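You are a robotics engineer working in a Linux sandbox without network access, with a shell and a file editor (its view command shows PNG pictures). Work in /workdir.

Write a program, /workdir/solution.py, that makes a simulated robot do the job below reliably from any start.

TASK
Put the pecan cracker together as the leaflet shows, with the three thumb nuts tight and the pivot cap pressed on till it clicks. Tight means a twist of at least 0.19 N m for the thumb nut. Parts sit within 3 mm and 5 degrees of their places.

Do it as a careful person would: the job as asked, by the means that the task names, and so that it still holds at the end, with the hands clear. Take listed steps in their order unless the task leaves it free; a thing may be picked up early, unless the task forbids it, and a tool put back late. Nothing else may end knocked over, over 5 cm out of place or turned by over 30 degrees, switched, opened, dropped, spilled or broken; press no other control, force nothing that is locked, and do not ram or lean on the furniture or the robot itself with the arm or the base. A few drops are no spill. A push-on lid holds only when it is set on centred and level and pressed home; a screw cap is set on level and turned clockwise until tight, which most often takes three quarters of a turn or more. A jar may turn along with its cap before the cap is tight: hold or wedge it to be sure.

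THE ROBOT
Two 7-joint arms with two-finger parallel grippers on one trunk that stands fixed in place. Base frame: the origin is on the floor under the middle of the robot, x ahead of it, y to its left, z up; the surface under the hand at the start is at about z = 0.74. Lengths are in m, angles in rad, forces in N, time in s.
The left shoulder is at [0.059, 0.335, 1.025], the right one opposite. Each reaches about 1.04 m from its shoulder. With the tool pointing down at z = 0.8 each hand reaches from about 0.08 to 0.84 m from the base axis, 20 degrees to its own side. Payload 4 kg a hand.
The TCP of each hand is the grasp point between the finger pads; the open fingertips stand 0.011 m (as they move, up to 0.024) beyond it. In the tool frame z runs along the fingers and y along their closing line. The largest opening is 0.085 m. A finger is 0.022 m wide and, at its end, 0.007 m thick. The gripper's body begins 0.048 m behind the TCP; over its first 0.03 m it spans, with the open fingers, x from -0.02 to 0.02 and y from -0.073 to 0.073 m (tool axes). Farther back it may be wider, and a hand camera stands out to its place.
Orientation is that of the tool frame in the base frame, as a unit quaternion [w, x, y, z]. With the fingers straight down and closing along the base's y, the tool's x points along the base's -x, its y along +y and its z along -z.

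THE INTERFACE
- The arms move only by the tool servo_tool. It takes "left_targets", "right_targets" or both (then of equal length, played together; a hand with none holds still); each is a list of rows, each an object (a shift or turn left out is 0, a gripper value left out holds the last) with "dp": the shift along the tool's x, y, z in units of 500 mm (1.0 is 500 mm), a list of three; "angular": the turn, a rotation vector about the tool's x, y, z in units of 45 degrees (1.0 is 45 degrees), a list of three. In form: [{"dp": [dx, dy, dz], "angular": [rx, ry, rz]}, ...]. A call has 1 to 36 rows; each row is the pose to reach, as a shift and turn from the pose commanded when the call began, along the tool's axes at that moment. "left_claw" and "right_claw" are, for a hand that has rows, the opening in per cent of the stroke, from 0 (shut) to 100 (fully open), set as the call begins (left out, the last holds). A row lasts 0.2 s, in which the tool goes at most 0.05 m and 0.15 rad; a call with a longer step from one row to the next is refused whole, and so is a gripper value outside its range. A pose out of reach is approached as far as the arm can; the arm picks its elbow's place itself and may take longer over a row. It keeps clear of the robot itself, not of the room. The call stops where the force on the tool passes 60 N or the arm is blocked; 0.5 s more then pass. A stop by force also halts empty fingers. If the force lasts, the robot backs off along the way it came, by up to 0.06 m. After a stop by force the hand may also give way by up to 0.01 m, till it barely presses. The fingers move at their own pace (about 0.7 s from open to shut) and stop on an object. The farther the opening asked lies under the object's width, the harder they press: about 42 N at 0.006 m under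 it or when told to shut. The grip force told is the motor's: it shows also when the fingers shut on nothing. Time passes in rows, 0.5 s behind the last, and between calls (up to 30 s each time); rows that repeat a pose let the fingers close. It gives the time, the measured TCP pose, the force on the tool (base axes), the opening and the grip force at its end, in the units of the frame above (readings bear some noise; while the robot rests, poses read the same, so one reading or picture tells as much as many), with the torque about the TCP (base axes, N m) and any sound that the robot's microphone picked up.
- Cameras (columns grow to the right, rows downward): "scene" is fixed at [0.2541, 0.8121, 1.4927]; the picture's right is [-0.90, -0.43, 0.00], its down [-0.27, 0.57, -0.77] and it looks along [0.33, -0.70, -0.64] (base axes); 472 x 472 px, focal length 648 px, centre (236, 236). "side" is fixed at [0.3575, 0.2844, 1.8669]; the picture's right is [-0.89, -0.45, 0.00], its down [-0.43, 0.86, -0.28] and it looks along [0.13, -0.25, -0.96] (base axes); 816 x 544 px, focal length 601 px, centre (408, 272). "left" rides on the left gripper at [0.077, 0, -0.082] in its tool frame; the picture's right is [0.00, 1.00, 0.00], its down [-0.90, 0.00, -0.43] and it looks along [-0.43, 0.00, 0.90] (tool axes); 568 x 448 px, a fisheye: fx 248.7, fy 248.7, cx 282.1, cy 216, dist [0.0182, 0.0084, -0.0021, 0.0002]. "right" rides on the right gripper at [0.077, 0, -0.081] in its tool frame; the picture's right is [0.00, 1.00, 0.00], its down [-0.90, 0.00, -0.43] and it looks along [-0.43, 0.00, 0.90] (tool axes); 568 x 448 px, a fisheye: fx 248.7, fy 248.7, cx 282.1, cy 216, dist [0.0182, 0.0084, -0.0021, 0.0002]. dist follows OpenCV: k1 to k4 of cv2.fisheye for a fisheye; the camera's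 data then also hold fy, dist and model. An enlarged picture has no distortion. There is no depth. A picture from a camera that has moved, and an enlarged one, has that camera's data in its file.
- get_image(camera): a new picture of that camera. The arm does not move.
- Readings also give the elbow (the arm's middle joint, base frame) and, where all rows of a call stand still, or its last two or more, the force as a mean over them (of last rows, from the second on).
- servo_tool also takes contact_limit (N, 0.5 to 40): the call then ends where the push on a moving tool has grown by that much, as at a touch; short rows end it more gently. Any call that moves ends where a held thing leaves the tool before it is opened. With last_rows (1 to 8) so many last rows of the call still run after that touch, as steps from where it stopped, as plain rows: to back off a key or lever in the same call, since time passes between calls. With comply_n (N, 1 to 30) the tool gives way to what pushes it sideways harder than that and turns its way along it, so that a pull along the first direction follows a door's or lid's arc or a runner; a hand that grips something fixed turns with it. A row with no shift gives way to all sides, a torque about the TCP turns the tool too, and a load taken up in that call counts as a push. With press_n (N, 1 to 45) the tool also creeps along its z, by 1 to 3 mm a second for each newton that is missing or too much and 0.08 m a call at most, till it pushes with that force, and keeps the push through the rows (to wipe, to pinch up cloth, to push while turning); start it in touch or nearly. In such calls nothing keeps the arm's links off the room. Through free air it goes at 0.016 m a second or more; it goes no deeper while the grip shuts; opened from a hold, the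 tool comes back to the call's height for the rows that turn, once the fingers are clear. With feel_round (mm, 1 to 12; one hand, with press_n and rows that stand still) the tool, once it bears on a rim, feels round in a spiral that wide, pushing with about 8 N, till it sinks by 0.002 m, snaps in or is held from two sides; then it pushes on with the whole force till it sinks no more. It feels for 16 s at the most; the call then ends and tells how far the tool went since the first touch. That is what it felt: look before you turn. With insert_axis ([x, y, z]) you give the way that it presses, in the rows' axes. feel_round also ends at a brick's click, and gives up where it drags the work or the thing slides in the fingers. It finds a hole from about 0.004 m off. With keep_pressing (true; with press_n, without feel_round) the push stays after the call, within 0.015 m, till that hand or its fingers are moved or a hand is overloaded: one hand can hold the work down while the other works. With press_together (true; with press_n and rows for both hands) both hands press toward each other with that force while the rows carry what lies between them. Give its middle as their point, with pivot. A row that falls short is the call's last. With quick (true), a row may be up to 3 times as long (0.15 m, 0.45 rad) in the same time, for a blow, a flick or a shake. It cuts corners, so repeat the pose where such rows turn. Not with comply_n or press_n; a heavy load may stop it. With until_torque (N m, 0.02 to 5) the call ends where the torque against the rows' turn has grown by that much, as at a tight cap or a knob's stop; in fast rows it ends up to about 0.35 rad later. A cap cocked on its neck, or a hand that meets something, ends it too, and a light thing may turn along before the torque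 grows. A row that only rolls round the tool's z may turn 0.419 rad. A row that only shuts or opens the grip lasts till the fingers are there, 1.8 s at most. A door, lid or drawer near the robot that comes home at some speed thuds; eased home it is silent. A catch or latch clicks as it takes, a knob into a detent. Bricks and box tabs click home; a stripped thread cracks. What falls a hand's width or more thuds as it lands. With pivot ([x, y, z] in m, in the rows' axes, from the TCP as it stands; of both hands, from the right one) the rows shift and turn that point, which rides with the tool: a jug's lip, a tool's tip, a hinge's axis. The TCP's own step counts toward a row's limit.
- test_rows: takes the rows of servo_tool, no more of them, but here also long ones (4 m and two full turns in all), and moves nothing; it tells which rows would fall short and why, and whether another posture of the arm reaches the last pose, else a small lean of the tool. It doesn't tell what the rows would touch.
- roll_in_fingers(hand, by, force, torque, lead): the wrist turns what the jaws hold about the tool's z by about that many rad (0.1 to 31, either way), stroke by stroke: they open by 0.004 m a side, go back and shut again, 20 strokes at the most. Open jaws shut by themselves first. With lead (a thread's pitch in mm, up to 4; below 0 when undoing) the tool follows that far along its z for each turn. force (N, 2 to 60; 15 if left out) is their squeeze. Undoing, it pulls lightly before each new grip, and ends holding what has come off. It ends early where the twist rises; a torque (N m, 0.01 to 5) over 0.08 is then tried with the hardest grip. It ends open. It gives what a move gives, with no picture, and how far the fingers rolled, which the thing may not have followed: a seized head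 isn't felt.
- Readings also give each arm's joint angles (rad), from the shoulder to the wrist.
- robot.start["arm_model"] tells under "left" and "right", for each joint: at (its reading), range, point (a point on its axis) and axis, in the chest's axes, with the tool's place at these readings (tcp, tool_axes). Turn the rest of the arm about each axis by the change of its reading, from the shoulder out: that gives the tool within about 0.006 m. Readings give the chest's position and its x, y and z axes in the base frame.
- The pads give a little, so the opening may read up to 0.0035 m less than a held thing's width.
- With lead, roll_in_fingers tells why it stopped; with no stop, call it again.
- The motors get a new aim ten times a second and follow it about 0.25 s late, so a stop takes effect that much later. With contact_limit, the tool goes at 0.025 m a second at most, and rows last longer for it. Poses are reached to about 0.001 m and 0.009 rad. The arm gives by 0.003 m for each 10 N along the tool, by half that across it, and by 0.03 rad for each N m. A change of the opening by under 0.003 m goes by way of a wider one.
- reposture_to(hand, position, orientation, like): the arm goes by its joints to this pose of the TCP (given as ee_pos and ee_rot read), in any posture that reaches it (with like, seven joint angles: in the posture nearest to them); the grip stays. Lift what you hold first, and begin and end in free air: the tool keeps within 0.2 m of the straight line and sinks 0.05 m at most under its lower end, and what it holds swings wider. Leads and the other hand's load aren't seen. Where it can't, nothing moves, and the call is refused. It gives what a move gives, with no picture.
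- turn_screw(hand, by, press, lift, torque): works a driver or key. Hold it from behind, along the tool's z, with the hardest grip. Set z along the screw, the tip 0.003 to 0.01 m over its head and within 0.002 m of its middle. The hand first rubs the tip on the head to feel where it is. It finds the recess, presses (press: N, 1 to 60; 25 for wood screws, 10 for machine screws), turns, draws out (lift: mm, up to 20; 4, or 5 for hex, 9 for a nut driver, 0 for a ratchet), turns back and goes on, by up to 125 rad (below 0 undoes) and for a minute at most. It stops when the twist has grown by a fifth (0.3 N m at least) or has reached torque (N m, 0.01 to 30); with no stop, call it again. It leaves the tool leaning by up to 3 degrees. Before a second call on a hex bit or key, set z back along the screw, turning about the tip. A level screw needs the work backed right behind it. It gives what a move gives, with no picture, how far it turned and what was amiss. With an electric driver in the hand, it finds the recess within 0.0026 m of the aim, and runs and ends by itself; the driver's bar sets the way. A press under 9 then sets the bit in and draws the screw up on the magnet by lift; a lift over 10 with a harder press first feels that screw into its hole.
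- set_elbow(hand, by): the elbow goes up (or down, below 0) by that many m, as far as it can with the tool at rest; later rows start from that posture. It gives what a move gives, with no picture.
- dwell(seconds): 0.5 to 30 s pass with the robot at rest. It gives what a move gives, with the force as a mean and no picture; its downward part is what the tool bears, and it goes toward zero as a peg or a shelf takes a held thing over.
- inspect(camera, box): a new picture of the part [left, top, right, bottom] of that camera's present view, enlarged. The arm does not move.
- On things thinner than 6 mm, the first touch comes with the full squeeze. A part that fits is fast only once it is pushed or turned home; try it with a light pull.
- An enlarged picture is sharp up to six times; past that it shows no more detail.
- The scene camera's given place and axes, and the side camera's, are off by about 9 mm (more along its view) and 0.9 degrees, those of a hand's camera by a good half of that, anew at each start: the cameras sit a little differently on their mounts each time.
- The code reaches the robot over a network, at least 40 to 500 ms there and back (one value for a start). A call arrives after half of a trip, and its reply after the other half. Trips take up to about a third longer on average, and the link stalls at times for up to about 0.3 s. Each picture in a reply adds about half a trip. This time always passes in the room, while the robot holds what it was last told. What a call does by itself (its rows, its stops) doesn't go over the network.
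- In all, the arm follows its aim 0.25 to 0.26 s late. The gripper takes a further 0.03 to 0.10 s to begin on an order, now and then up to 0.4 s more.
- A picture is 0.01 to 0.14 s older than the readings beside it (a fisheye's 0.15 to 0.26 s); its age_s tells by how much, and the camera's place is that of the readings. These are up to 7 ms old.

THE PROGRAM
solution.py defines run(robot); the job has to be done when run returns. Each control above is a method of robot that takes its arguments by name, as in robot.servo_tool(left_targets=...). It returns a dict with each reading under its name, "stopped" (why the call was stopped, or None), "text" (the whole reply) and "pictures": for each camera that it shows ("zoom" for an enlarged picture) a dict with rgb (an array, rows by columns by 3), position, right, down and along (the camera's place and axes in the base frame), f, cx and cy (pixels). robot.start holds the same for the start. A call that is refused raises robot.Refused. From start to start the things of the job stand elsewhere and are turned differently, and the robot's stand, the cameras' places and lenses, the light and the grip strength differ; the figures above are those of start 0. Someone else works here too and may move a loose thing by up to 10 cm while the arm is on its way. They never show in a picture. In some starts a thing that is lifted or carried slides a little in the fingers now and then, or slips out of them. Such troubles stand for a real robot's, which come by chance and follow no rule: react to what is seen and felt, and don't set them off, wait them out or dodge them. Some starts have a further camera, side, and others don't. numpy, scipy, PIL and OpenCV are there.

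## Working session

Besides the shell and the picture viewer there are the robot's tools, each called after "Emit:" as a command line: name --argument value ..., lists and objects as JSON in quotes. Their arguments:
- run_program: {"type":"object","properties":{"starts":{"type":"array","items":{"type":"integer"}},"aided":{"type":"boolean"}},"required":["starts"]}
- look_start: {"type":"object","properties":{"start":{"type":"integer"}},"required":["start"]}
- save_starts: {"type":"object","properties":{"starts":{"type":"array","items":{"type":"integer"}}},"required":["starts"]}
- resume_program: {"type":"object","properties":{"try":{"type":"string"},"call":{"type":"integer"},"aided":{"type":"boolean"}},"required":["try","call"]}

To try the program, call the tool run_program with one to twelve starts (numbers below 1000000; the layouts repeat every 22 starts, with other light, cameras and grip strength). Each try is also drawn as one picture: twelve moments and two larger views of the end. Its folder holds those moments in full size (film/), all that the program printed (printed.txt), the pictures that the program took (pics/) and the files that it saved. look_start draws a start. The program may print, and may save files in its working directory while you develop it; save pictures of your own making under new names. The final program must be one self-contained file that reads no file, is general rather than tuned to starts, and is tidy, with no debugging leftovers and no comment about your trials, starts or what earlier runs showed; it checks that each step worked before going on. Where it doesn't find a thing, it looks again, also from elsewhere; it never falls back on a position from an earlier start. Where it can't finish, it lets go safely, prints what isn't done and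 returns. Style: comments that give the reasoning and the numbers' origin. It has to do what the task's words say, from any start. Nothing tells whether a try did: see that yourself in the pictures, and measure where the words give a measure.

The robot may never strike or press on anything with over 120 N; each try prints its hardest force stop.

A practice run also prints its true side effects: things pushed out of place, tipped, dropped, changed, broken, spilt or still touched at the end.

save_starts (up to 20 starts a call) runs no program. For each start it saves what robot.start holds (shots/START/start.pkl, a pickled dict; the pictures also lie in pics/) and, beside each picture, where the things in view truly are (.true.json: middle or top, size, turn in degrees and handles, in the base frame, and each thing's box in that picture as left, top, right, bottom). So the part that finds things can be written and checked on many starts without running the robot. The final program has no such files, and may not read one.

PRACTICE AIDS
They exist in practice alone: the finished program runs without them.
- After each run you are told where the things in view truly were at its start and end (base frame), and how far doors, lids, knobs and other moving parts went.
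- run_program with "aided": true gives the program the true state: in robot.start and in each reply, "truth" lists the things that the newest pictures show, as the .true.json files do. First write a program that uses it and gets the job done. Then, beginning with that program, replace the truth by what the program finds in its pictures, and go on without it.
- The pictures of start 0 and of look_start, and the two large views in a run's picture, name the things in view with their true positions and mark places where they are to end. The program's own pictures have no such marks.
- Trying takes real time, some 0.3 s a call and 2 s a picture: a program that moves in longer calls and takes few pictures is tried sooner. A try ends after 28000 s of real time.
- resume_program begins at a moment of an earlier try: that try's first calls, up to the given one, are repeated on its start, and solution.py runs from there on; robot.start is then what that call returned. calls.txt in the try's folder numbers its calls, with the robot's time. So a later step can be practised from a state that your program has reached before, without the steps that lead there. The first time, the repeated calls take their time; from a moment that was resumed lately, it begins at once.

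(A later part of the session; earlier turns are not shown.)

```bash
cd /workdir && ls src dev && cat mk.sh && cat src/p1.py
```

```text
dev:
base0.py
em.py
exp1.py
geo.py
lay.py
lg.sh
log.py
mont.py
off.py
pk.py
reach.py
rect.py
refine.py
run_a.py
run_s.py
sv.py
t1.py
t2.py
t3.py
t4.py
t5.py
t6.py
t7.py
t8.py

src:
p1.py
p2.py
p3.py
p4.py
p5.py
#!/bin/sh
cd /workdir; if [ "$1" = final ]; then cat src/p[1-5].py > solution.py; else cat src/p[1-5].py dev/log.py $1 > solution.py; fi; python -m py_compile solution.py && wc -l solution.py
"""Assemble the pecan cracker: find the parts with the hand cameras, then fit them one by one."""
import collections
import functools
import itertools

import cv2
import numpy as np
from scipy.sparse import csr_matrix
from scipy.spatial.transform import Rotation

MM = 1e-3
DEG = np.pi / 180
TABLE = 0.74                       # height of the work surface, from the task's text
UP = np.array([0.0, 0.0, 1.0])


class Trouble(Exception):
    """A step didn't work; the text says which."""


# ---------------------------------------------------------------- poses (4 x 4 matrices)

def frame(place=(0, 0, 0), turn=(0, 0, 0)):
    T = np.eye(4)
    T[:3, :3], T[:3, 3] = Rotation.from_rotvec(turn).as_matrix(), place
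    return T


def flat(x, y, z, yaw=0.0):
    return frame((x, y, z), (0, 0, yaw))


def shifted(T, by):
    return frame(by) @ T


def raised(T, by):
    return shifted(T, by * UP)


def levelled(T):
    return flat(*T[:3, 3], lean_and_yaw(T)[1])


def on_table(T):
    return flat(*T[:2, 3], TABLE, lean_and_yaw(T)[1])


def apply(T, points):
    return np.asarray(points) @ T[:3, :3].T + T[:3, 3]


def rotvec(R):
    return Rotation.from_matrix(R[:3, :3]).as_rotvec()


def wrap(angle):
    return (angle + np.pi) % (2 * np.pi) - np.pi


def lean_and_yaw(R):
    """Split a rotation into a yaw and, after it, a lean (a level rotation vector)."""
    axis = np.cross(UP, R[:3, 2])
    size = np.linalg.norm(axis)
    lean = axis / size * np.arctan2(size, R[2, 2]) if size > 1e-9 else np.zeros(3)
    rest = frame(turn=-lean)[:3, :3] @ R[:3, :3]
    return lean, np.arctan2(rest[1, 0], rest[0, 0])


def nudged(T, step):
    """T shifted by step[:3] and turned about its own origin by step[3:], in base axes."""
    out = frame(turn=step[3:]) @ T
    out[:3, 3] = T[:3, 3] + step[:3]
    return out


def difference(T, start):
    """The step that takes start to T, as nudged() takes it."""
    return np.r_[T[:3, 3] - start[:3, 3], rotvec(T[:3, :3] @ start[:3, :3].T)]


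inv, norm = np.linalg.inv, np.linalg.norm
DOWN = np.diag([-1.0, 1.0, -1.0, 1.0])     # fingers down, the camera on the side of the base's -x


# ---------------------------------------------------------------- the arms

REACH = 0.725       # shoulder to wrist: the arm model gives 0.735 m stretched out, less a margin
WRIST = 0.309       # wrist centre to TCP, from the arm model
STROKE = 0.085


def fingertip(opening):
    """How far the fingertips stand beyond the TCP: an arc through the task's 11 mm (open) and 24 mm."""
    return np.interp(opening / MM, (0, 30, 47, 62, 77, 85), (24, 23.6, 21.5, 18.5, 14.2, 11)) * MM


class Arm:
    """One arm with its gripper and camera.

    servo_tool counts from the pose last commanded, which no reading tells: the joints move in steps
    of 0.1 degrees, so the tool stands up to a millimetre beside it. A Kalman filter over the readings
    therefore keeps track of the commanded pose, and moves are worked out from that.
    """
    NOISE = np.diag([0.5 * MM] * 3 + [0.004] * 3) ** 2

    def __init__(self, robot, name):
        self.robot, self.name, self.side = robot, name, 1 if name == "left" else -1
        points = robot.start["arm_model"][name]["point"]
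        self.shoulder = np.add(robot.start["chest position"], (*points[0][:2], points[1][2]))
        self.read(robot.start)
        self.aim, self.doubt = self.pose, self.NOISE
        self.lens = robot.start["pictures"][name]
        self.mounts = [inv(self.pose) @ camera_pose(self.lens)]
        self.fix = np.eye(4)       # from the camera's stated pose to its true one

    def read(self, reply):
        w, x, y, z = reply[self.name + "_ee_rot"]
        self.pose = frame(reply[self.name + "_ee_pos"], Rotation.from_quat((x, y, z, w)).as_rotvec())
        self.opening = reply[self.name + "_opening"]
        self.force = np.array(reply[self.name + "_force"])
        self.joints = reply[self.name + "_joint angles"]
        self.reply = reply

    @property
    def mount(self):
        """The camera's stated pose in the tool frame, averaged, since the tool's readings are noisy."""
        return nudged(self.mounts[0], np.mean([difference(m, self.mounts[0]) for m in self.mounts], axis=0))

    def stretch(self, T):
        return norm(apply(T, (0, 0, -WRIST)) - self.shoulder)

    def drawn_in(self, T):
        """T, moved level toward the shoulder as far as it takes to reach it."""
        out = apply(T, (0, 0, -WRIST)) - self.shoulder
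        excess = 1 - np.sqrt(REACH ** 2 - out[2] ** 2) / norm(out[:2])
        return shifted(T, -max(excess, 0) * out * (1, 1, 0))

    def bearing(self, point):
        return np.arctan2(*(point - self.shoulder)[1::-1])

    def winding(self, T):
        """The tool's heading against the arm's direction, in 0..2 pi; the last joint reads about pi less this."""
        return self.side * (lean_and_yaw(T @ DOWN)[1] - self.bearing(apply(T, (0, 0, -WRIST)))) % (2 * np.pi)

    def path(self, goals, step):
        """Rows from the commanded pose through the goals, turning the way that the last joint allows."""
        poses, here = [], self.aim
        wound = np.pi - self.joints[6]
        wound += wrap(self.winding(here) - wound)
        for goal in goals:
            # Near the last joint's stops the elbow swings to help: half a radian outward, hardly inward.
            ends = [w for w in self.winding(goal) + np.array([-2, 0, 2]) * np.pi if -0.5 < w < 2 * np.pi - 0.1
                    or abs(w - wound) < 0.2]
            end = min(ends, key=lambda w: abs(w - wound))
            (lean0, yaw0), (lean1, yaw1) = lean_and_yaw(here @ DOWN), lean_and_yaw(goal @ DOWN)
            turn = self.side * (end - wound)
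            turn += wrap(yaw1 - yaw0 - turn)
            way = goal[:3, 3] - here[:3, 3]
            count = int(np.ceil(max(norm(way) / step, (abs(turn) + norm(lean1 - lean0)) / 0.14, 1e-6)))
            for u in np.arange(1, count + 1) / count:
                poses.append(frame(here[:3, 3] + u * way, lean0 + u * (lean1 - lean0))
                             @ flat(0, 0, 0, yaw0 + u * turn) @ DOWN)
            here, wound = goal, end
        return poses

    def play(self, poses, opening=None, **options):
        """Send absolute poses as rows. Returns why the robot stopped early, or None."""
        if opening is not None:
            options[self.name + "_claw"] = float(np.clip(100 * opening / STROKE, 0, 100))
        for first in range(0, len(poses), 36):
            steps = [inv(self.aim) @ T for T in poses[first:first + 36]]
            rows = [{"dp": (s[:3, 3] / 0.5).tolist(), "angular": (rotvec(s) / (45 * DEG)).tolist()} for s in steps]
            self.read(self.robot.servo_tool(**{self.name + "_targets": rows}, **options))
            stopped = self.reply["stopped"] or ("out of reach" if "out of reach" in self.reply["text"] else None)
            if stopped or "press_n" in options:
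                self.aim, self.doubt = self.pose, self.NOISE
            else:
                self.track(self.aim @ steps[-1])
            if stopped:
                return stopped
        return None

    def track(self, aim):
        spread = np.eye(6)      # an error of the heading becomes one of place over the way gone
        spread[:3, 3:] = np.cross(np.eye(3), aim[:3, 3] - self.aim[:3, 3]).T
        self.aim, self.doubt = aim, spread @ self.doubt @ spread.T + self.NOISE / 100
        if norm(self.force) < 4:            # in contact the arm gives, and the reading misleads
            gain = self.doubt @ inv(self.doubt + self.NOISE)
            self.aim = nudged(aim, gain @ difference(self.pose, aim))
            self.doubt = self.doubt - gain @ self.doubt

    def move(self, *goals, step=0.04, rest=2, **options):
        """Go through the goals and rest there for some rows: a picture is a row older than its reading."""
        poses = self.path(goals, step)
        return self.play(poses + poses[-1:] * rest, **options)

    def grip(self, opening):
        self.play([self.aim] * 3, opening)

    def look(self, point, radius):
        """An enlarged picture of what lies within radius of a point."""
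        x, y, z = apply(inv(self.pose @ self.mount @ self.fix), point)
        off = np.arctan2(np.hypot(x, y), z)
        centre = np.array([self.lens["cx"], self.lens["cy"]]) + self.lens["f"] * off * np.array([x, y]) / np.hypot(x, y)
        size = np.array(self.lens["rgb"].shape[1::-1])
        half = np.clip(self.lens["f"] * np.arctan2(radius, norm((x, y, z))), 48, 170)    # 48 px: sixfold
        centre = np.clip(centre, half, size - half)
        reply = self.robot.inspect(camera=self.name, box=[int(v) for v in (*centre - half, *centre + half)])
        picture = reply["pictures"]["zoom"]
        self.mounts.append(inv(self.pose) @ camera_pose(picture))
        return View(picture, self)


def camera_pose(picture):
    T = np.eye(4)
    axes = np.array([picture["right"], picture["down"], picture["along"]]).T
    T[:3, :3], T[:3, 3] = Rotation.from_matrix(axes).as_matrix(), picture["position"]
    return T
```

```bash
cd /workdir && cat src/p2.py
```

```text
# ---------------------------------------------------------------- shapes (given in mm)

def ring(x, y, r):
    a = np.arange(24) * 15 * DEG
    return np.c_[x + r * np.cos(a), y + r * np.sin(a)]


def outline(x0, x1, y0, y1, r=0, r1=None):
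    """A rectangle, counterclockwise; its corners have the radius r, or r1 at the x1 end."""
    y0, y1 = sorted((y0, y1))
    if not r:
        return np.array([(x1, y1), (x0, y1), (x0, y0), (x1, y0)], float)
    r1 = r1 or r
    corners = (x1 - r1, y1 - r1, r1), (x0 + r, y1 - r, r), (x0 + r, y0 + r, r), (x1 - r1, y0 + r1, r1)
    return np.array([(x + q * np.cos(a), y + q * np.sin(a)) for k, (x, y, q) in enumerate(corners)
                     for a in (k + np.linspace(0, 1, 6)) * 90 * DEG])


def level(polygon, z):
    return np.c_[polygon, np.full(len(polygon), z)]


def prism(polygon, z0, z1):
    return np.array([level(polygon, z0), level(polygon, z1)])


def box(x0, x1, y0, y1, z0, z1, r=0, r1=None):
    return prism(outline(x0, x1, y0, y1, r, r1), z0, z1)


def lathe(x, y, *profile):
    return np.array([level(ring(x, y, r), z) for r, z in profile])


def lying(solid):
    """A solid laid down so that its height runs along x."""
    return solid[..., [2, 0, 1]]


def unit(v):
    return v / (norm(v, axis=-1, keepdims=True) + 1e-12)


class Shape:
    """Convex solids, each a stack of polygons, and marks (outlines drawn on them).

    It keeps their faces as planes, and points along their edges with the normals of the two faces there.
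    """

    def __init__(self, solids, marks=(), step=1.5):
        self.solids, self.marks, self.step, self.planes = solids, marks, step * MM, []
        edges = []      # start, end, the two normals, the solid's number
        for k, s in enumerate(solids):
            after, corners = np.roll(s, -1, 1), s.shape[1]
            sides = unit(np.cross(after[1:] - s[:-1], s[1:] - after[:-1]))
            top = unit(np.cross(s[0], after[0]).sum(0))
            faces = np.concatenate([np.tile(-top, (1, corners, 1)), sides, np.tile(top, (1, corners, 1))])
            normals = np.vstack([*sides, -top, top])
            self.planes.append((normals, (normals * np.vstack([*s[:-1], s[0, 0], s[-1, 0]])).sum(1) * MM))
            for group in (s, after, faces[:-1], faces[1:]), (s[:-1], s[1:], np.roll(sides, 1, 1), sides):
                edges += [(*e, k) for e in zip(*(g.reshape(-1, 3) for g in group))]
        for mark in marks:
            face = unit(np.cross(mark, np.roll(mark, -1, 0)).sum(0))
            edges += [(a, b, face, 0 * face, -1) for a, b in zip(mark, np.roll(mark, -1, 0))]
        a, b, face1, face2, owner = (np.array(column) for column in zip(*edges))
        length = norm(b - a, axis=1)
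        count = np.maximum(1, np.round(length / step)).astype(int)
        i = np.repeat(np.arange(len(a)), count)
        along = np.concatenate([(np.arange(n) + 0.5) / n for n in count])
        points = (a[i] + (b - a)[i] * along[:, None]) * MM
        keep = np.ones(len(i), bool)
        for k, (normals, offsets) in enumerate(self.planes):      # no edge shows where two solids join
            keep &= ((points @ normals.T - offsets).max(1) > 0.1 * MM) | (owner[i] == k) | (owner[i] < 0)
        i, self.points = i[keep], points[keep]
        self.tangents, self.weights = unit(b - a)[i], (length / count)[i] / step
        self.face1, self.face2 = face1[i], face2[i]
        self.sharp = (self.face1 * self.face2).sum(1) < 0.85      # else a facet of a round surface
        self.middle = (self.points.min(0) + self.points.max(0)) / 2
        self.radius = norm(self.points - self.middle, axis=1).max()
        self.corners = np.vstack([s.reshape(-1, 3) for s in solids]) * MM
        self.probes = np.vstack([self.points[::2], [s.mean((0, 1)) * MM for s in solids]])      # to test for overlap

    def facing(self, eye):
        """Of each edge point, how many of its two faces are turned to the eye; with one it is an outline."""
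        return sum((eye @ n.T > (self.points * n).sum(1)).astype(int) for n in (self.face1, self.face2))

    def hides(self, eye, points, margin=-0.15 * MM):
        hidden = np.zeros(len(points), bool)
        for normals, offsets in self.planes:      # clip the line of sight against each solid
            a, b = points @ normals.T - offsets - margin, eye @ normals.T - offsets - margin
            t = a / np.where(a == b, 1, a - b)
            hidden |= np.where(a > 0, np.where(b > 0, 2, t), 0).max(1) < np.where((a <= 0) & (b > 0), t, 1).min(1)
        return hidden

    def gap(self, points):
        """How far the nearest of the points lies outside (near corners somewhat less)."""
        return min((points @ normals.T - offsets).max(1).min() for normals, offsets in self.planes)


# All sizes below were measured in enlarged pictures of the parts, taken from several sides.

def bed_shape():
    """Origin under the middle of the slab, x toward the lever; the ram's line is y = 12."""
    slab = [level(outline(c - 144.8, 144.8 - c, c - 55.7, 55.7 - c, 11.8 - c), z)
            for c, z in ((1.4, 2.4), (0, 3.8), (0, 12.4), (1.4, 13.8))]
    solids = [np.array(slab), box(-140.9, -129.1, -9.75, 33.75, 13.8, 31.2),
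              lathe(-113, 12, (3, 14), (3, 51.45), (2, 53)), lathe(84, -18, (5, 13.8), (5, 41.3), (3.7, 43.3))]
    for s in 1, -1:
        solids += [box(x0, x1, 12 + s * y0, 12 + s * y1, 13.8, top) for x0, x1, y0, y1, top in (
            (-25.65, 5.8, 10.8, 37.65, 33.9), (-129.1, -100.4, 15.8, 21.75, 21.4), (-88.3, -31.8, 23.8, 27.8, 20.5),
            (-92.2, -88.3, 16.3, 27.8, 20.5), (-31.8, -26.5, 16.3, 27.8, 20.5))]
        solids += [lathe(-10, 12 + s * 28, (3, 33.9), (3, 56.1), (2, 57.65)),
                   lathe(128.9, -18 + s * 19.5, (3.7, 13.8), (3.7, 23.4), (2.2, 25.4))]
    return Shape(solids, [level(outline(-129.25, -38.85, -49.2, -32.85), 14.3)])


def pin(x, y):
    return lathe(x, y, (4, 19.5), (4, 36.7), (1.85, 40))


def hole(x, r, z):
    return level(ring(x, 0, r), z)


@functools.cache
def hand_shape(opening, whole=True):
    """The gripper at an opening (whole mm) in the tool frame; else its fingers alone, as its camera sees them."""
    tip, half = fingertip(opening * MM) / MM, opening / 2
    solids = [box(-20, 20, -half - 31, half + 31, -78, -48)]
    for s in 1, -1:
        solids += [box(-11, 11, s * half, s * (half + 7), tip - 37.5, tip),
                   np.array([level(outline(-11, 11, s * half, s * (half + out)), z)
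                             for out, z in ((31, -48), (14, tip - 12))])]
    if whole:
        solids += [box(-40, 40, -40, 40, -300, -78), box(40, 100, -45, 45, -120, -72)]
    return Shape(solids, step=3)


BED = bed_shape()
ANVIL = Shape([box(-14.9, 14.9, -14.9, 14.9, 0, 25.6, 1.4), lying(lathe(0, 9.8, (9, 14.9), (9, 27)))], [hole(0, 3.8, 25.6)])
RAM = Shape([box(-60, 8, -9.7, 9.7, 0, 19.5), lying(lathe(0, 9.5, (8.9, -72), (8.9, -60))), pin(0, 0)])
KEEPER = Shape([box(-37.9, 37.9, -13.9, 13.9, 0, 9.3, 3)], [hole(-28, 3.7, 9.9), hole(28, 3.7, 9.9)])
BAR = Shape([box(-39.8, 39.8, -9.35, 9.35, 0, 9.4, 4.5, 9.3)], [hole(-30, 4.6, 9.9), hole(30, 4.6, 9.9)])
GUARD = Shape([lying(prism(np.array([(22.9, 0), (22.9, 32.7), (15.6, 39.7), (-15.6, 39.7), (-22.9, 32.7), (-22.9, 0)]),
                           -27.3, 27.3))])
NUT = Shape([lathe(0, 0, (12.7, 5), (12.7, 15)), lathe(0, 0, (7, 0), (7, 5))], [hole(0, 3.2, 15)])
CAP = Shape([lathe(0, 0, (10, 0), (10, 12), (8, 16))])
LEVER = Shape([lathe(0, 0, (12.9, 0), (12.9, 19.6)), box(-8.8, 8.8, -8.8, 38.8, 0, 19.6, 8.7), pin(0, 30),
               box(0, 84.2, -5.8, 5.8, 2, 15),
               lying(lathe(0, 11, (8, 84.2), (9.4, 90), (9.4, 140), (8, 151), (3, 156)))], [hole(0, 5.5, 19.9)])
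TRAY = Shape([box(-94.5, 94.5, -49.5, 49.5, 0, 4, 10)] + [box(-87, 87, s * 44.5, s * 49.3, 4, 9.5) for s in (1, -1)]
             + [box(x, x + 4.8, -42, 42, 4, 9.5) for x in (-94.3, 89.5)])


def on_page(points):
    """From (across, up the page) to the leaflet's frame; the page leans back by 30 degrees."""
    return np.array(points) @ [(1, 0, 0), (0, 0.495, 0.869)] + (0, -0.3, 2.2)


LEAFLET = Shape([lying(prism(np.array([(0, 2), (193, 2), (150, 265)]), -210, 210))],
                [on_page(outline(*panel)) for panel in ((-100, 0, 8, 183), (101, 202, 8, 95), (-200, 101, 95, 183),
                                                        (107, 175, 33, 58))], step=3)


# ---------------------------------------------------------------- seeing

class View:
    """One enlarged (so undistorted) picture from a hand camera."""

    def __init__(self, picture, arm):
        self.arm, self.stated, self.f = arm, camera_pose(picture), picture["f"]
        self.centre = np.array([picture["cx"], picture["cy"]]) - 0.5
        self.tool, self.hand = self.stated @ inv(arm.mount), hand_shape(round(arm.opening / MM), False)
        # Logarithms make an edge as strong in shade as in light; the offset keeps the grain of black down.
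        r, g, b = np.log(cv2.GaussianBlur(picture["rgb"].astype(np.float32), (0, 0), 0.8) + 25).transpose(2, 0, 1)
        self.image = np.dstack([(r + g + b) / 3, 2 * (r - g), b - (r + g) / 2])
        light = self.image[..., 0]
        low, high = np.percentile(light, (65, 90))
        self.image -= np.median(self.image[(light >= low) & (light <= high)], axis=0)     # the table becomes 0, 0, 0
        self.plans = {}

    @property
    def pose(self):
        return self.stated @ self.arm.fix

    def project(self, points):
        local = apply(inv(self.pose), points)
        return self.f * local[..., :2] / np.maximum(local[..., 2:], MM) + self.centre

    def sees(self, points, things=()):
        """Which points are in the picture, and hidden neither by the hand nor by things (shape, pose)."""
        pixels = self.project(points)
        seen = ((pixels > 4) & (pixels < np.array(self.image.shape[1::-1]) - 5)).all(1)
        for shape, T, margin in [(self.hand, self.tool, 1.5 * MM)] + [(*thing, 0.2 * MM) for thing in things]:
            back = inv(T)
            seen[seen] = ~shape.hides(apply(back, self.pose[:3, 3]), apply(back, points[seen]), margin)
        return seen

    def sample(self, pixels):
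        pixels = pixels.astype(np.float32)
        return cv2.remap(self.image, pixels[..., 0], pixels[..., 1], cv2.INTER_LINEAR, borderMode=cv2.BORDER_REPLICATE)

    def edges(self, shape, T, things, reach):
        """Look for the shape's visible edges within reach of where they should be.

        Returns a dict of arrays: the points, each edge's normal in the picture and how far along it
        (pixels) and how strong the edge found is.
        """
        eye = apply(inv(T), self.pose[:3, 3])
        facing = shape.facing(eye)
        i = np.flatnonzero((facing == 1) | (facing == 2) & shape.sharp)
        i = i[self.sees(apply(T, shape.points[i]), things)]
        i = i[~shape.hides(eye, shape.points[i])]
        if len(i) < 6:
            return None
        points = apply(T, shape.points[i])
        pixels = self.project(points)
        along = unit(self.project(points + shape.tangents[i] @ T[:3, :3].T * 0.1 * MM) - pixels)
        across = along[:, ::-1] * (-1, 1)
        scale = self.f / apply(inv(self.pose), points)[:, 2]        # pixels a metre
        span = max(2.0, reach * np.median(scale))
        steps = np.arange(-int(span) - 3, int(span) + 4)
        profile = np.mean([self.sample((pixels + k * along)[:, None] + across[:, None] * steps[:, None])
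                           for k in (-1.5, 0, 1.5)], axis=0)
        slope = norm(profile[:, 2:] - profile[:, :-2], axis=2) / 2
        before, here, after, steps = slope[:, :-2], slope[:, 1:-1], slope[:, 2:], steps[2:-2]
        merit = (here >= before) * (here > after) * np.sqrt(here) * np.exp(-0.5 * (steps / (0.6 * span)) ** 2)
        best = np.arange(len(i)), merit.argmax(1)
        before, here, after = before[best], here[best], after[best]
        between = np.clip(0.5 * (before - after) / np.minimum(before - 2 * here + after, -1e-9), -0.5, 0.5)
        return dict(points=points, across=across, scale=scale, off=steps[best[1]] + between, weight=shape.weights[i],
                    strength=here * (merit[best] > 0), rim=facing[i] == 1)

    def plan(self, cell):
        """The picture redrawn on the table's plane: its first cell's place, colours, validity and edges by direction."""
        key = cell, self.arm.fix.tobytes()
        if key not in self.plans:
            corners = np.array([(0, 0), (0, 1), (1, 0), (1, 1)]) * self.image.shape[1::-1]
            rays = np.c_[(corners - self.centre) / self.f, np.ones(4)] @ self.pose[:3, :3].T
            ground = self.pose[:2, 3] + rays[:, :2] * (self.pose[2, 3] - TABLE) / np.maximum(-rays[:, 2:], 0.3)
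            low, high = np.maximum(ground.min(0), WORKTOP[0]), np.minimum(ground.max(0), WORKTOP[1])
            x, y = np.meshgrid(*(np.arange(a, max(b, a + 0.02), cell / 2) for a, b in zip(low, high)), indexing="ij")
            points = np.dstack([x, y, np.full(x.shape, TABLE)])
            size = y.shape[1] // 2, y.shape[0] // 2
            fine = self.sample(self.project(points[:2 * size[1], :2 * size[0]]))
            colours = cv2.resize(fine, size, interpolation=cv2.INTER_AREA)
            rough = points[::6, ::6]
            valid = self.sees(rough.reshape(-1, 3)).reshape(rough.shape[:2]).astype(np.uint8)
            valid = cv2.erode(np.kron(valid, np.ones((3, 3), np.uint8)), np.ones((3, 3)))[:size[1], :size[0]]
            gx, gy = (cv2.Sobel(colours, cv2.CV_32F, *d) / 8 for d in ((0, 1), (1, 0)))
            twice = ((gx + 1j * gy) ** 2).sum(2)       # squared, so that an edge's two senses add up
            strength = np.sqrt(np.abs(twice))
            strength = strength ** 2 / (strength ** 2 + 0.03 ** 2) * valid
            ways = [strength * np.cos(np.angle(twice) - k * np.pi / 6).clip(0) ** 4 for k in range(12)]
            ways = np.array([cv2.dilate(w.astype(np.float32), np.ones((2, 2))) for w in ways] + [valid], np.float32)
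            self.plans[key] = low + cell / 4, colours, ways
        return self.plans[key]


WORKTOP = np.array([(0.22, -0.68), (1.10, 0.68)])      # the part of the table that either hand can get at


def fit(shape, T, views, doubt, reaches, things=(), axes=np.eye(3), calibrate=False):
    """Move a shape until its edges lie on those in the views.

    doubt is how far T may be off (mm along, then degrees about the axes); reaches are the ever narrower
    search widths (mm). With calibrate, the cameras' mounts are corrected along with it. Returns the pose,
    the share of the outline that was found where it should be, and the length of outline seen.
    """
    start, arms = T, list({view.arm: 0 for view in views}) if calibrate else []
    turn = np.kron(np.eye(2), axes)
    prior = np.diag(np.r_[np.zeros(6), np.tile([1 / 0.008] * 3 + [1 / DEG] * 3, len(arms))] ** 2)
    prior[:6, :6] = turn @ np.diag((np.multiply(doubt, [MM] * 3 + [DEG] * 3)) ** -2.0) @ turn.T
    for reach in np.multiply(reaches, MM):
        rows, found = [], []
        for view in views:
            e = view.edges(shape, T, things, reach)
            if e is None:
                continue
            local = apply(inv(view.pose), e["points"])
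            slope = np.c_[e["across"], -(e["across"] * local[:, :2]).sum(1) / local[:, 2]]
            base = slope @ view.pose[:3, :3].T
            row = np.zeros((len(local), len(prior)))
            row[:, :6] = np.c_[base, np.cross(e["points"] - T[:3, 3], base)]
            if calibrate:
                k = 6 + 6 * arms.index(view.arm)
                row[:, k:k + 6] = -np.c_[slope, np.cross(local, slope)]
            rows.append(row)
            found.append(e)
        if not rows:
            return T, 0.0, 0.0
        J, e = np.vstack(rows), {key: np.concatenate([f[key] for f in found]) for key in found[0]}
        off, blur = e["off"] / e["scale"], np.maximum(0.2 * MM, 0.5 / e["scale"])
        gone = np.concatenate([difference(T, start)] + [difference(arm.fix, np.eye(4)) for arm in arms])
        step = np.zeros(len(prior))
        for _ in range(6):
            width = np.maximum(blur, reach / 4)
            w = e["weight"] * np.minimum(e["strength"] / 0.05, 1) ** 2 / (1 + ((off - J @ step) / width) ** 2)
            w /= (3 * blur) ** 2       # neighbouring points err alike, so each counts for little
            step = np.linalg.solve(J.T @ (J * w[:, None]) + prior, J.T @ (w * off) - prior @ gone)
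        T = nudged(T, step[:6])
        for k, arm in enumerate(arms, 1):
            arm.fix = arm.fix @ frame(step[6 * k:6 * k + 3], step[6 * k + 3:6 * k + 6])
    good = np.minimum(e["strength"] / 0.02, 1) ** 2 / (1 + ((off - J @ step) / (2.5 * blur)) ** 4)
    weight = e["weight"] * e["rim"]
    return T, (good * weight).sum() / (weight.sum() + 1e-9), weight.sum() * shape.step
```

```bash
cd /workdir && cat src/p3.py src/p4.py
```

```text
# ---------------------------------------------------------------- finding things

# Paints as boxes in a View's three channels (lightness, red against green, blue), measured under many lights.
GREEN = [((-1.3, -0.9, -0.2), (-0.3, -0.25, 0.2))]
RED = [((-1.4, 0.5, -0.8), (0.1, 2.5, 0.0))]
GOLD = [((-1.3, -0.25, -1.1), (0.4, 0.7, -0.2)), ((0.08, -0.3, -0.3), (0.6, 0.3, 0.2))]      # or glaring
BLACK = [((-2.0, -0.22, -0.1), (-0.5, 0.2, 0.2))]
GREY = [((-1.2, -0.2, -0.1), (-0.4, 0.15, 0.2))]
STEEL = [((-0.75, -0.25, -0.12), (0.6, 0.15, 0.25))]
CLEAR = [((-0.5, -0.22, -0.08), (0.0, -0.04, 0.12))]
PRINT = [((-1.6, -0.9, -0.3), (-0.2, -0.1, 0.2))]
TILE = 16


class Kind:
    """What a sort of thing looks like: shape, paint, the turn after which it looks the same, search grid (mm)."""

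    def __init__(self, name, shape, paint, period=360, cell=2.0, spots=None, yaws=None):
        self.name, self.shape, self.paint, self.period, self.cell = name, shape, paint, period * DEG, cell * MM
        self.rough = Shape(shape.solids, shape.marks, step=2.5 * cell)
        count = int(self.period * shape.radius / (3 * self.cell)) + 1
        self.yaws = np.linspace(0, self.period, count, endpoint=False) if yaws is None else yaws
        corners = shape.solids[0].reshape(-1, 3)
        if spots is None:
            spots = (0.38 * corners.mean(0) + 0.62 * corners)[np.linspace(0, len(corners) - 1, 12).astype(int)]
        self.spots = spots * MM       # where the paint should show

    def painted(self, colours):
        return np.any([((colours > low) & (colours < high)).all(-1) for low, high in self.paint], axis=0)

    def search(self, view, cover, near, span, floor):
        """Slide the outline over the view at every yaw; the best (score, pose) of each tile of the table."""
        origin, colours, ways = view.plan(self.cell)
        paint = (self.painted(colours) * ways[-1]).astype(np.float32)
        pad = TILE + int(2 * self.shape.radius / self.cell)
        layers = np.pad(np.concatenate([ways, paint[None]]), ((0, 0), (pad, pad), (pad, pad)))
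        windows = np.lib.stride_tricks.sliding_window_view(layers, (TILE, TILE), axis=(1, 2))
        around = np.ones((TILE + int(self.shape.radius / self.cell),) * 2)
        worth = cv2.dilate(cv2.dilate(paint, np.ones((3, 3))) * ways[:-1].max(0), around)
        turns = np.array([flat(0, 0, 0, yaw)[:3, :3] for yaw in self.yaws])
        middle, eye = self.shape.middle * (1, 1, 0), view.pose[:3, 3]
        points, spots, tangents = (p @ turns.transpose(0, 2, 1) for p in (
            self.rough.points - middle, self.spots - middle, self.rough.tangents))

        def cells(p):      # where points show on the table's plane, as corners of windows
            ground = eye[:2] + (p - eye)[..., :2] * (eye[2] - TABLE) / np.maximum(eye[2] - p[..., 2:], 0.01)
            index = np.ceil((ground - origin) / self.cell).astype(int) + pad - TILE // 2
            return np.clip(index, 0, np.subtract(windows.shape[1:3], 1)).T

        tiles = np.argwhere(worth[TILE // 2::TILE, TILE // 2::TILE] > 0.5) * TILE + TILE // 2
        centres = level(origin + tiles * self.cell, floor)
        centres = centres[norm((centres - near)[:, :2], axis=1) < span + TILE * self.cell]
        corners = centres[:, None] + level(outline(-1, 1, -1, 1) * TILE * self.cell / 2, 5 * MM)
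        found = []
        for centre in centres[view.sees(corners.reshape(-1, 3), cover).reshape(-1, 4).any(1)]:
            yaw, k = np.nonzero(self.rough.facing((eye - centre) @ turns + middle) == 1)
            p, t = points[yaw, k] + centre, tangents[yaw, k]
            along = t[:, :2] + t[:, 2:] * (p - eye)[:, :2] / np.maximum(eye[2] - p[:, 2:], 0.01)
            way = np.round(np.arctan2(along[:, 0], -along[:, 1]) / (15 * DEG)).astype(int) % 12
            i, j = cells(p)
            weight = (self.rough.weights[k] * norm(along, axis=1).clip(0, 1)).astype(np.float32)
            share = csr_matrix((weight, (yaw, np.arange(len(k)))))       # adds up each yaw's points
            least = min(0.7, 0.06 / self.shape.radius) * (share @ np.ones(len(k)))       # big things may be cut off
            seen = np.maximum(share @ windows[12, i, j, TILE // 2, TILE // 2], least)
            score = share @ windows[way, i, j].reshape(len(k), -1) / seen[:, None]
            i, j = cells(spots + centre)
            score += 0.3 * (windows[13, i, j].mean(0).reshape(score.shape) - 1)
            best, di, dj = np.unravel_index(score.argmax(), (len(turns), TILE, TILE))
            place = centre + np.array([di - TILE // 2, dj - TILE // 2, 0]) * self.cell
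            found.append((score.max(), flat(*place, self.yaws[best]) @ frame(-middle)))
        return found

    def rate(self, T, views, cover, doubt, reaches, axes=np.eye(3)):
        """Fit from T. Returns a score from 0 to 1 (edges and paint are right, and enough shows) and the pose."""
        T, quality, seen = fit(self.shape, T, views, doubt, reaches, cover, axes)
        points = apply(T, self.spots)
        hits = np.concatenate([self.painted(view.sample(view.project(points)[None])[0])[view.sees(points, cover)]
                               for view in views])
        paint = hits.mean() if len(hits) else 0.7
        return quality * min(1, 0.3 + paint) * min(1, seen / min(4 * self.shape.radius, 0.12)), T

    def settle(self, T, views, cover, reaches):
        """Fit a thing that lies level; what looks nearly the same when turned is tried that way too."""
        turns = [np.eye(4)]
        if self.name in ("ram", "bar"):
            turns.append(flat(*2 * self.shape.middle[:2], 0, np.pi))
        if self.name == "anvil":
            turns += [flat(0, 0, 0, k * np.pi / 2) for k in (1, 2, 3)]
        return max((self.rate(T @ turn, views, cover, (10, 10, 0.3, 0.2, 0.2, 10), reaches) for turn in turns), key=first)

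    def alike(self, T):
        """The poses in which it looks the same as in T."""
        return [T @ flat(0, 0, 0, yaw) for yaw in np.arange(0, 6.2, self.period or 20 * DEG)]

    def apart(self, A, B):
        """The distance and the angle between two of its poses."""
        step = difference(A, B)
        turn = wrap(lean_and_yaw(inv(B) @ A)[1] * 2 * np.pi / self.period) * self.period / 2 / np.pi if self.period else 0
        return norm(step[:3]), max(abs(turn), np.arccos(min(1, A[:3, 2] @ B[:3, 2])))


def first(pair):
    return pair[0]


class Thing:
    def __init__(self, kind, pose):
        self.kind, self.name, self.shape, self.pose = kind, kind.name, kind.shape, pose
        self.mounted = False        # it rides on the bed

    @property
    def middle(self):
        return apply(self.pose, self.shape.middle)

    def gap(self, shape, T):
        """The room between this thing and another shape, if under 3 cm; below 0 they overlap."""
        ours, theirs = apply(self.pose, self.shape.corners), apply(T, shape.corners)
        apart = np.maximum(ours.min(0) - theirs.max(0), theirs.min(0) - ours.max(0)).max()
        if apart > 0.03:
            return apart
        between = inv(self.pose) @ T
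        return min(self.shape.gap(apply(between, shape.probes)), shape.gap(apply(inv(between), self.shape.probes)))


KINDS = {kind.name: kind for kind in (
    Kind("bed", BED, GREEN, cell=5),
    Kind("leaflet", LEAFLET, PRINT, cell=6, yaws=np.arange(-110, -69, 2.5) * DEG,       # it faces the reader
         spots=on_page([(-180, 25), (-55, 27), (30, 52), (60, 42), (160, 55), (115, 55), (-175, 115), (-75, 115)])),
    Kind("lever", LEVER, RED, cell=3), Kind("tray", TRAY, GREY, 180, cell=4), Kind("bar", BAR, GOLD),
    Kind("keeper", KEEPER, BLACK, 180), Kind("ram", RAM, STEEL), Kind("anvil", ANVIL, STEEL),
    Kind("guard", GUARD, CLEAR, 180), Kind("nut", NUT, GOLD, 0, 1.5), Kind("cap", CAP, BLACK, 0, 1.5))}


def cover_of(things):
    """What can hide a thing: all but the clear guard."""
    return [(thing.shape, thing.pose) for thing in things if thing.name != "guard"]


def floor_at(point, things):
    """The height at which a small thing would lie here: on the table, in the tray or on the bed's slab."""
    for thing in things:
        if thing.name in ("tray", "bed") and thing.shape.hides(
                apply(inv(thing.pose), point + UP), apply(inv(thing.pose), [(*point[:2], TABLE)]))[0]:
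            return TABLE + thing.shape.solids[0][..., 2].max() * MM
    return TABLE


def find(kind, views, others, near=np.zeros(3), span=np.inf):
    """The best match for a kind that isn't where another thing is, as (score, pose), or None."""
    cover, cell = cover_of(others), kind.cell / MM
    large = [(shape, T) for shape, T in cover if shape.radius > 0.12]
    found = sorted((c for view in views for c in kind.search(view, large, near, span, TABLE)), key=first, reverse=True)
    tried, best = [], (0, None)
    for score, T in found:
        if score < 0.3 or len(tried) == 5 or best[0] > 0.85:
            break
        T[2, 3] = floor_at(apply(T, kind.shape.middle), others)
        if any(kind.apart(T, other) < (4 * kind.cell,) for other in tried) or any(
                thing.gap(kind.shape, T) < -4 * MM for thing in others if thing.name != "tray"):
            continue
        tried.append(T)
        best = max(best, kind.settle(T, views, cover, (2.5 * cell, 1.5 * cell, cell, 1.5)), key=first)
    return best if best[0] > 0.4 else None


# ---------------------------------------------------------------- planning

class Grip:
    """A way to take a part: the fingertips' middle (mm, in its frame), the hand's heading, the width held."""

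    def __init__(self, tips, heading, width, cost=0.0):
        self.tips, self.heading, self.width, self.cost = np.multiply(tips, MM), heading * DEG, width * MM, cost

    def tool(self, turned, tilt):
        """The tool in the part's frame, tilted about its closing line; no corner of a pad sinks by that."""
        corner = 11 * MM * np.sin(tilt)
        return (flat(*self.tips, self.heading + turned) @ frame((-corner, 0, abs(corner)), (0, tilt, 0))
                @ DOWN @ frame((0, 0, -fingertip(self.width))))


# The first grip of each part is the one that suits its place on the bed. The others close at right angles
# to it: a part beyond the upright hand's reach can only be taken by a hand that leans toward the robot.
GRIPS = {
    "anvil": [Grip((0, 0, 11), 0, 29.8), Grip((6, 0, 4), 90, 41.9, 3)],
    "ram": [Grip((-5, 0, 3), 0, 19.4), Grip((-32, 0, 3), 0, 19.4, 1), Grip((0, 0, 21.5), 90, 8, 4)],
    "keeper": [Grip((0, 0, 2.2), 0, 27.8), Grip((0, 0, 2.2), 90, 75.8, 1.5)],
    "lever": [Grip((27, 0, 3), 0, 11.6), Grip((62, 0, 3), 0, 11.6, 1), Grip((0, 26, 3), 90, 17.6, 3)],
    "bar": [Grip((0, 0, 2.2), 0, 18.7), Grip((0, 0, 2.2), 90, 79.6, 5)],
    "guard": [Grip((0, 0, 14), 0, 45.8), Grip((0, 0, 14), 90, 54.6, 4)],
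    "nut": [Grip((0, 0, 4), 0, 25.4), Grip((0, 0, 8), 0, 25.4, 2.5)],
    "cap": [Grip((0, 0, 3), 0, 20), Grip((0, 0, 7.5), 0, 20, 3)]}
TILTS = np.array([0, 4, -4, 8, -8, 12, -12, 17, -17, 22, 28, 34, 40, 46, 52]) * DEG
HOVER = 0.06            # the hand looks from this far above where it will grip or let go
SLACK = 7 * MM          # the fingers let go by opening this much
Plan = collections.namedtuple("Plan", "cost arm grip take put")       # take and put are poses of the tool


def fingers(opening):
    return hand_shape(round(min(opening, STROKE) / MM))


def room(shape, T, things):
    return min([thing.gap(shape, T) for thing in things], default=1.0)


def awkwardness(arm, T, opening, things, hover=HOVER):
    """What speaks against a pose of the hand; infinite where it's out of reach or would touch something."""
    stretch, twist = max(arm.stretch(T), arm.stretch(raised(T, hover))), abs(arm.winding(T) - np.pi)
    wrist = apply(T, (0, 0, -WRIST))
    inward = T[:2, 2] @ unit((arm.shoulder - wrist)[:2])          # a tool that points back bends the wrist most
    if stretch > REACH or twist > np.pi - 0.3 or inward > 0.3 or arm.side * wrist[1] < -0.25:
        return np.inf
    hand = fingers(opening)
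    gap = room(hand, T, things)
    if gap < 0.8 * MM or apply(T, hand.corners)[:, 2].min() < TABLE + MM:
        return np.inf
    return (max(0, 1 - gap / (8 * MM)) * 3 + max(0, stretch - 0.68) * 20 + max(0, twist - 2.4)
            + max(0, -arm.side * wrist[1]) * 4)


@functools.cache
def holds(name):
    """Each grip of a part with the tool's pose on it and a cost, cheapest first, where only the pads touch."""
    part = Thing(KINDS[name], np.eye(4))
    options = [(grip.cost + abs(tilt) / (5 * DEG), grip, grip.tool(turned, tilt)) for grip in GRIPS[name]
               for turned in (0, np.pi)[:1 + (part.kind.period > 4)] for tilt in TILTS]
    return sorted((o for o in options if part.gap(fingers(o[1].width + 4 * MM), o[2]) > MM), key=first)


def best_plan(arms, part, things, place=None):
    """The cheapest way to take a part and, if a place is given, to put it there with the same grip."""
    best = Plan(np.inf, None, None, None, None)
    ends = [(levelled(part.pose), 10 * MM)] + [(place, SLACK)] * (place is not None)
    for (cost, grip, hold), arm in itertools.product(holds(part.name), arms):
        poses = []
        for pose, slack in ends:
            if cost >= best.cost:
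                break
            more, T = min(((awkwardness(arm, T @ hold, grip.width + slack, things), T @ hold)
                           for T in part.kind.alike(pose)), key=first)
            cost += more
            poses.append(T)
        if cost < best.cost:
            best = Plan(cost, arm, grip, poses[0], poses[-1])
    return best


def free_spots(part, things, arm, hold):
    """Yields clear poses on the table, near enough for either hand, for a part that this arm holds so."""
    grid = sorted(itertools.product(np.arange(0.34, 0.64, 0.03), np.arange(-0.3, 0.31, 0.03)),
                  key=lambda p: np.hypot(p[0] - 0.4, p[1]))
    facing = lean_and_yaw(hold @ DOWN)[1]
    for x, y in grid:
        if room(NUT, flat(x, y, TABLE), things) < 0.03:
            continue
        for winding in np.array([180, 135, 225, 90, 270, 45, 315]) * DEG:
            yaw = arm.bearing(np.array([x, y, 0])) + arm.side * winding - facing
            T = flat(x, y, TABLE, yaw) @ frame(-part.shape.middle * (1, 1, 0))
            if room(part.shape, T, things) >= 0.03 and awkwardness(arm, T @ hold, STROKE, things) < 2:
                yield T


def route(arm, goal, things, load=None):
    """Poses that lead to the goal: up, across and down, as low as leaves room for the hand and its load.

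    The load is a part's shape and its pose in the tool frame.
    """
    bodies = [(fingers(STROKE if load is None else arm.opening), np.eye(4))] + [load] * (load is not None)

    def lowest(T):
        return min(apply(T @ offset, shape.corners)[:, 2].min() for shape, offset in bodies) - TABLE

    def clear(T):
        return lowest(T) > 0.02 and all(room(shape, T @ offset, things) > 8 * MM for shape, offset in bodies)

    for front, height in itertools.product((np.inf, 0.66, 0.56), (0.05, 0.075, 0.11, 0.15)):
        a, b = (arm.drawn_in(raised(T, max(0, height - lowest(T)))) for T in (arm.aim, goal))
        back = [shifted(T, (min(0, front - T[0, 3]), 0, 0)) for T in (a, b)]        # away from the leaflet
        across = [T for T in arm.path([a, *back, b], 0.02)[len(arm.path([a], 0.02)):]]
        if all(clear(T) for T in across):
            return [a, *back, b, goal]
    raise Trouble("there is no clear way for the hand")
```

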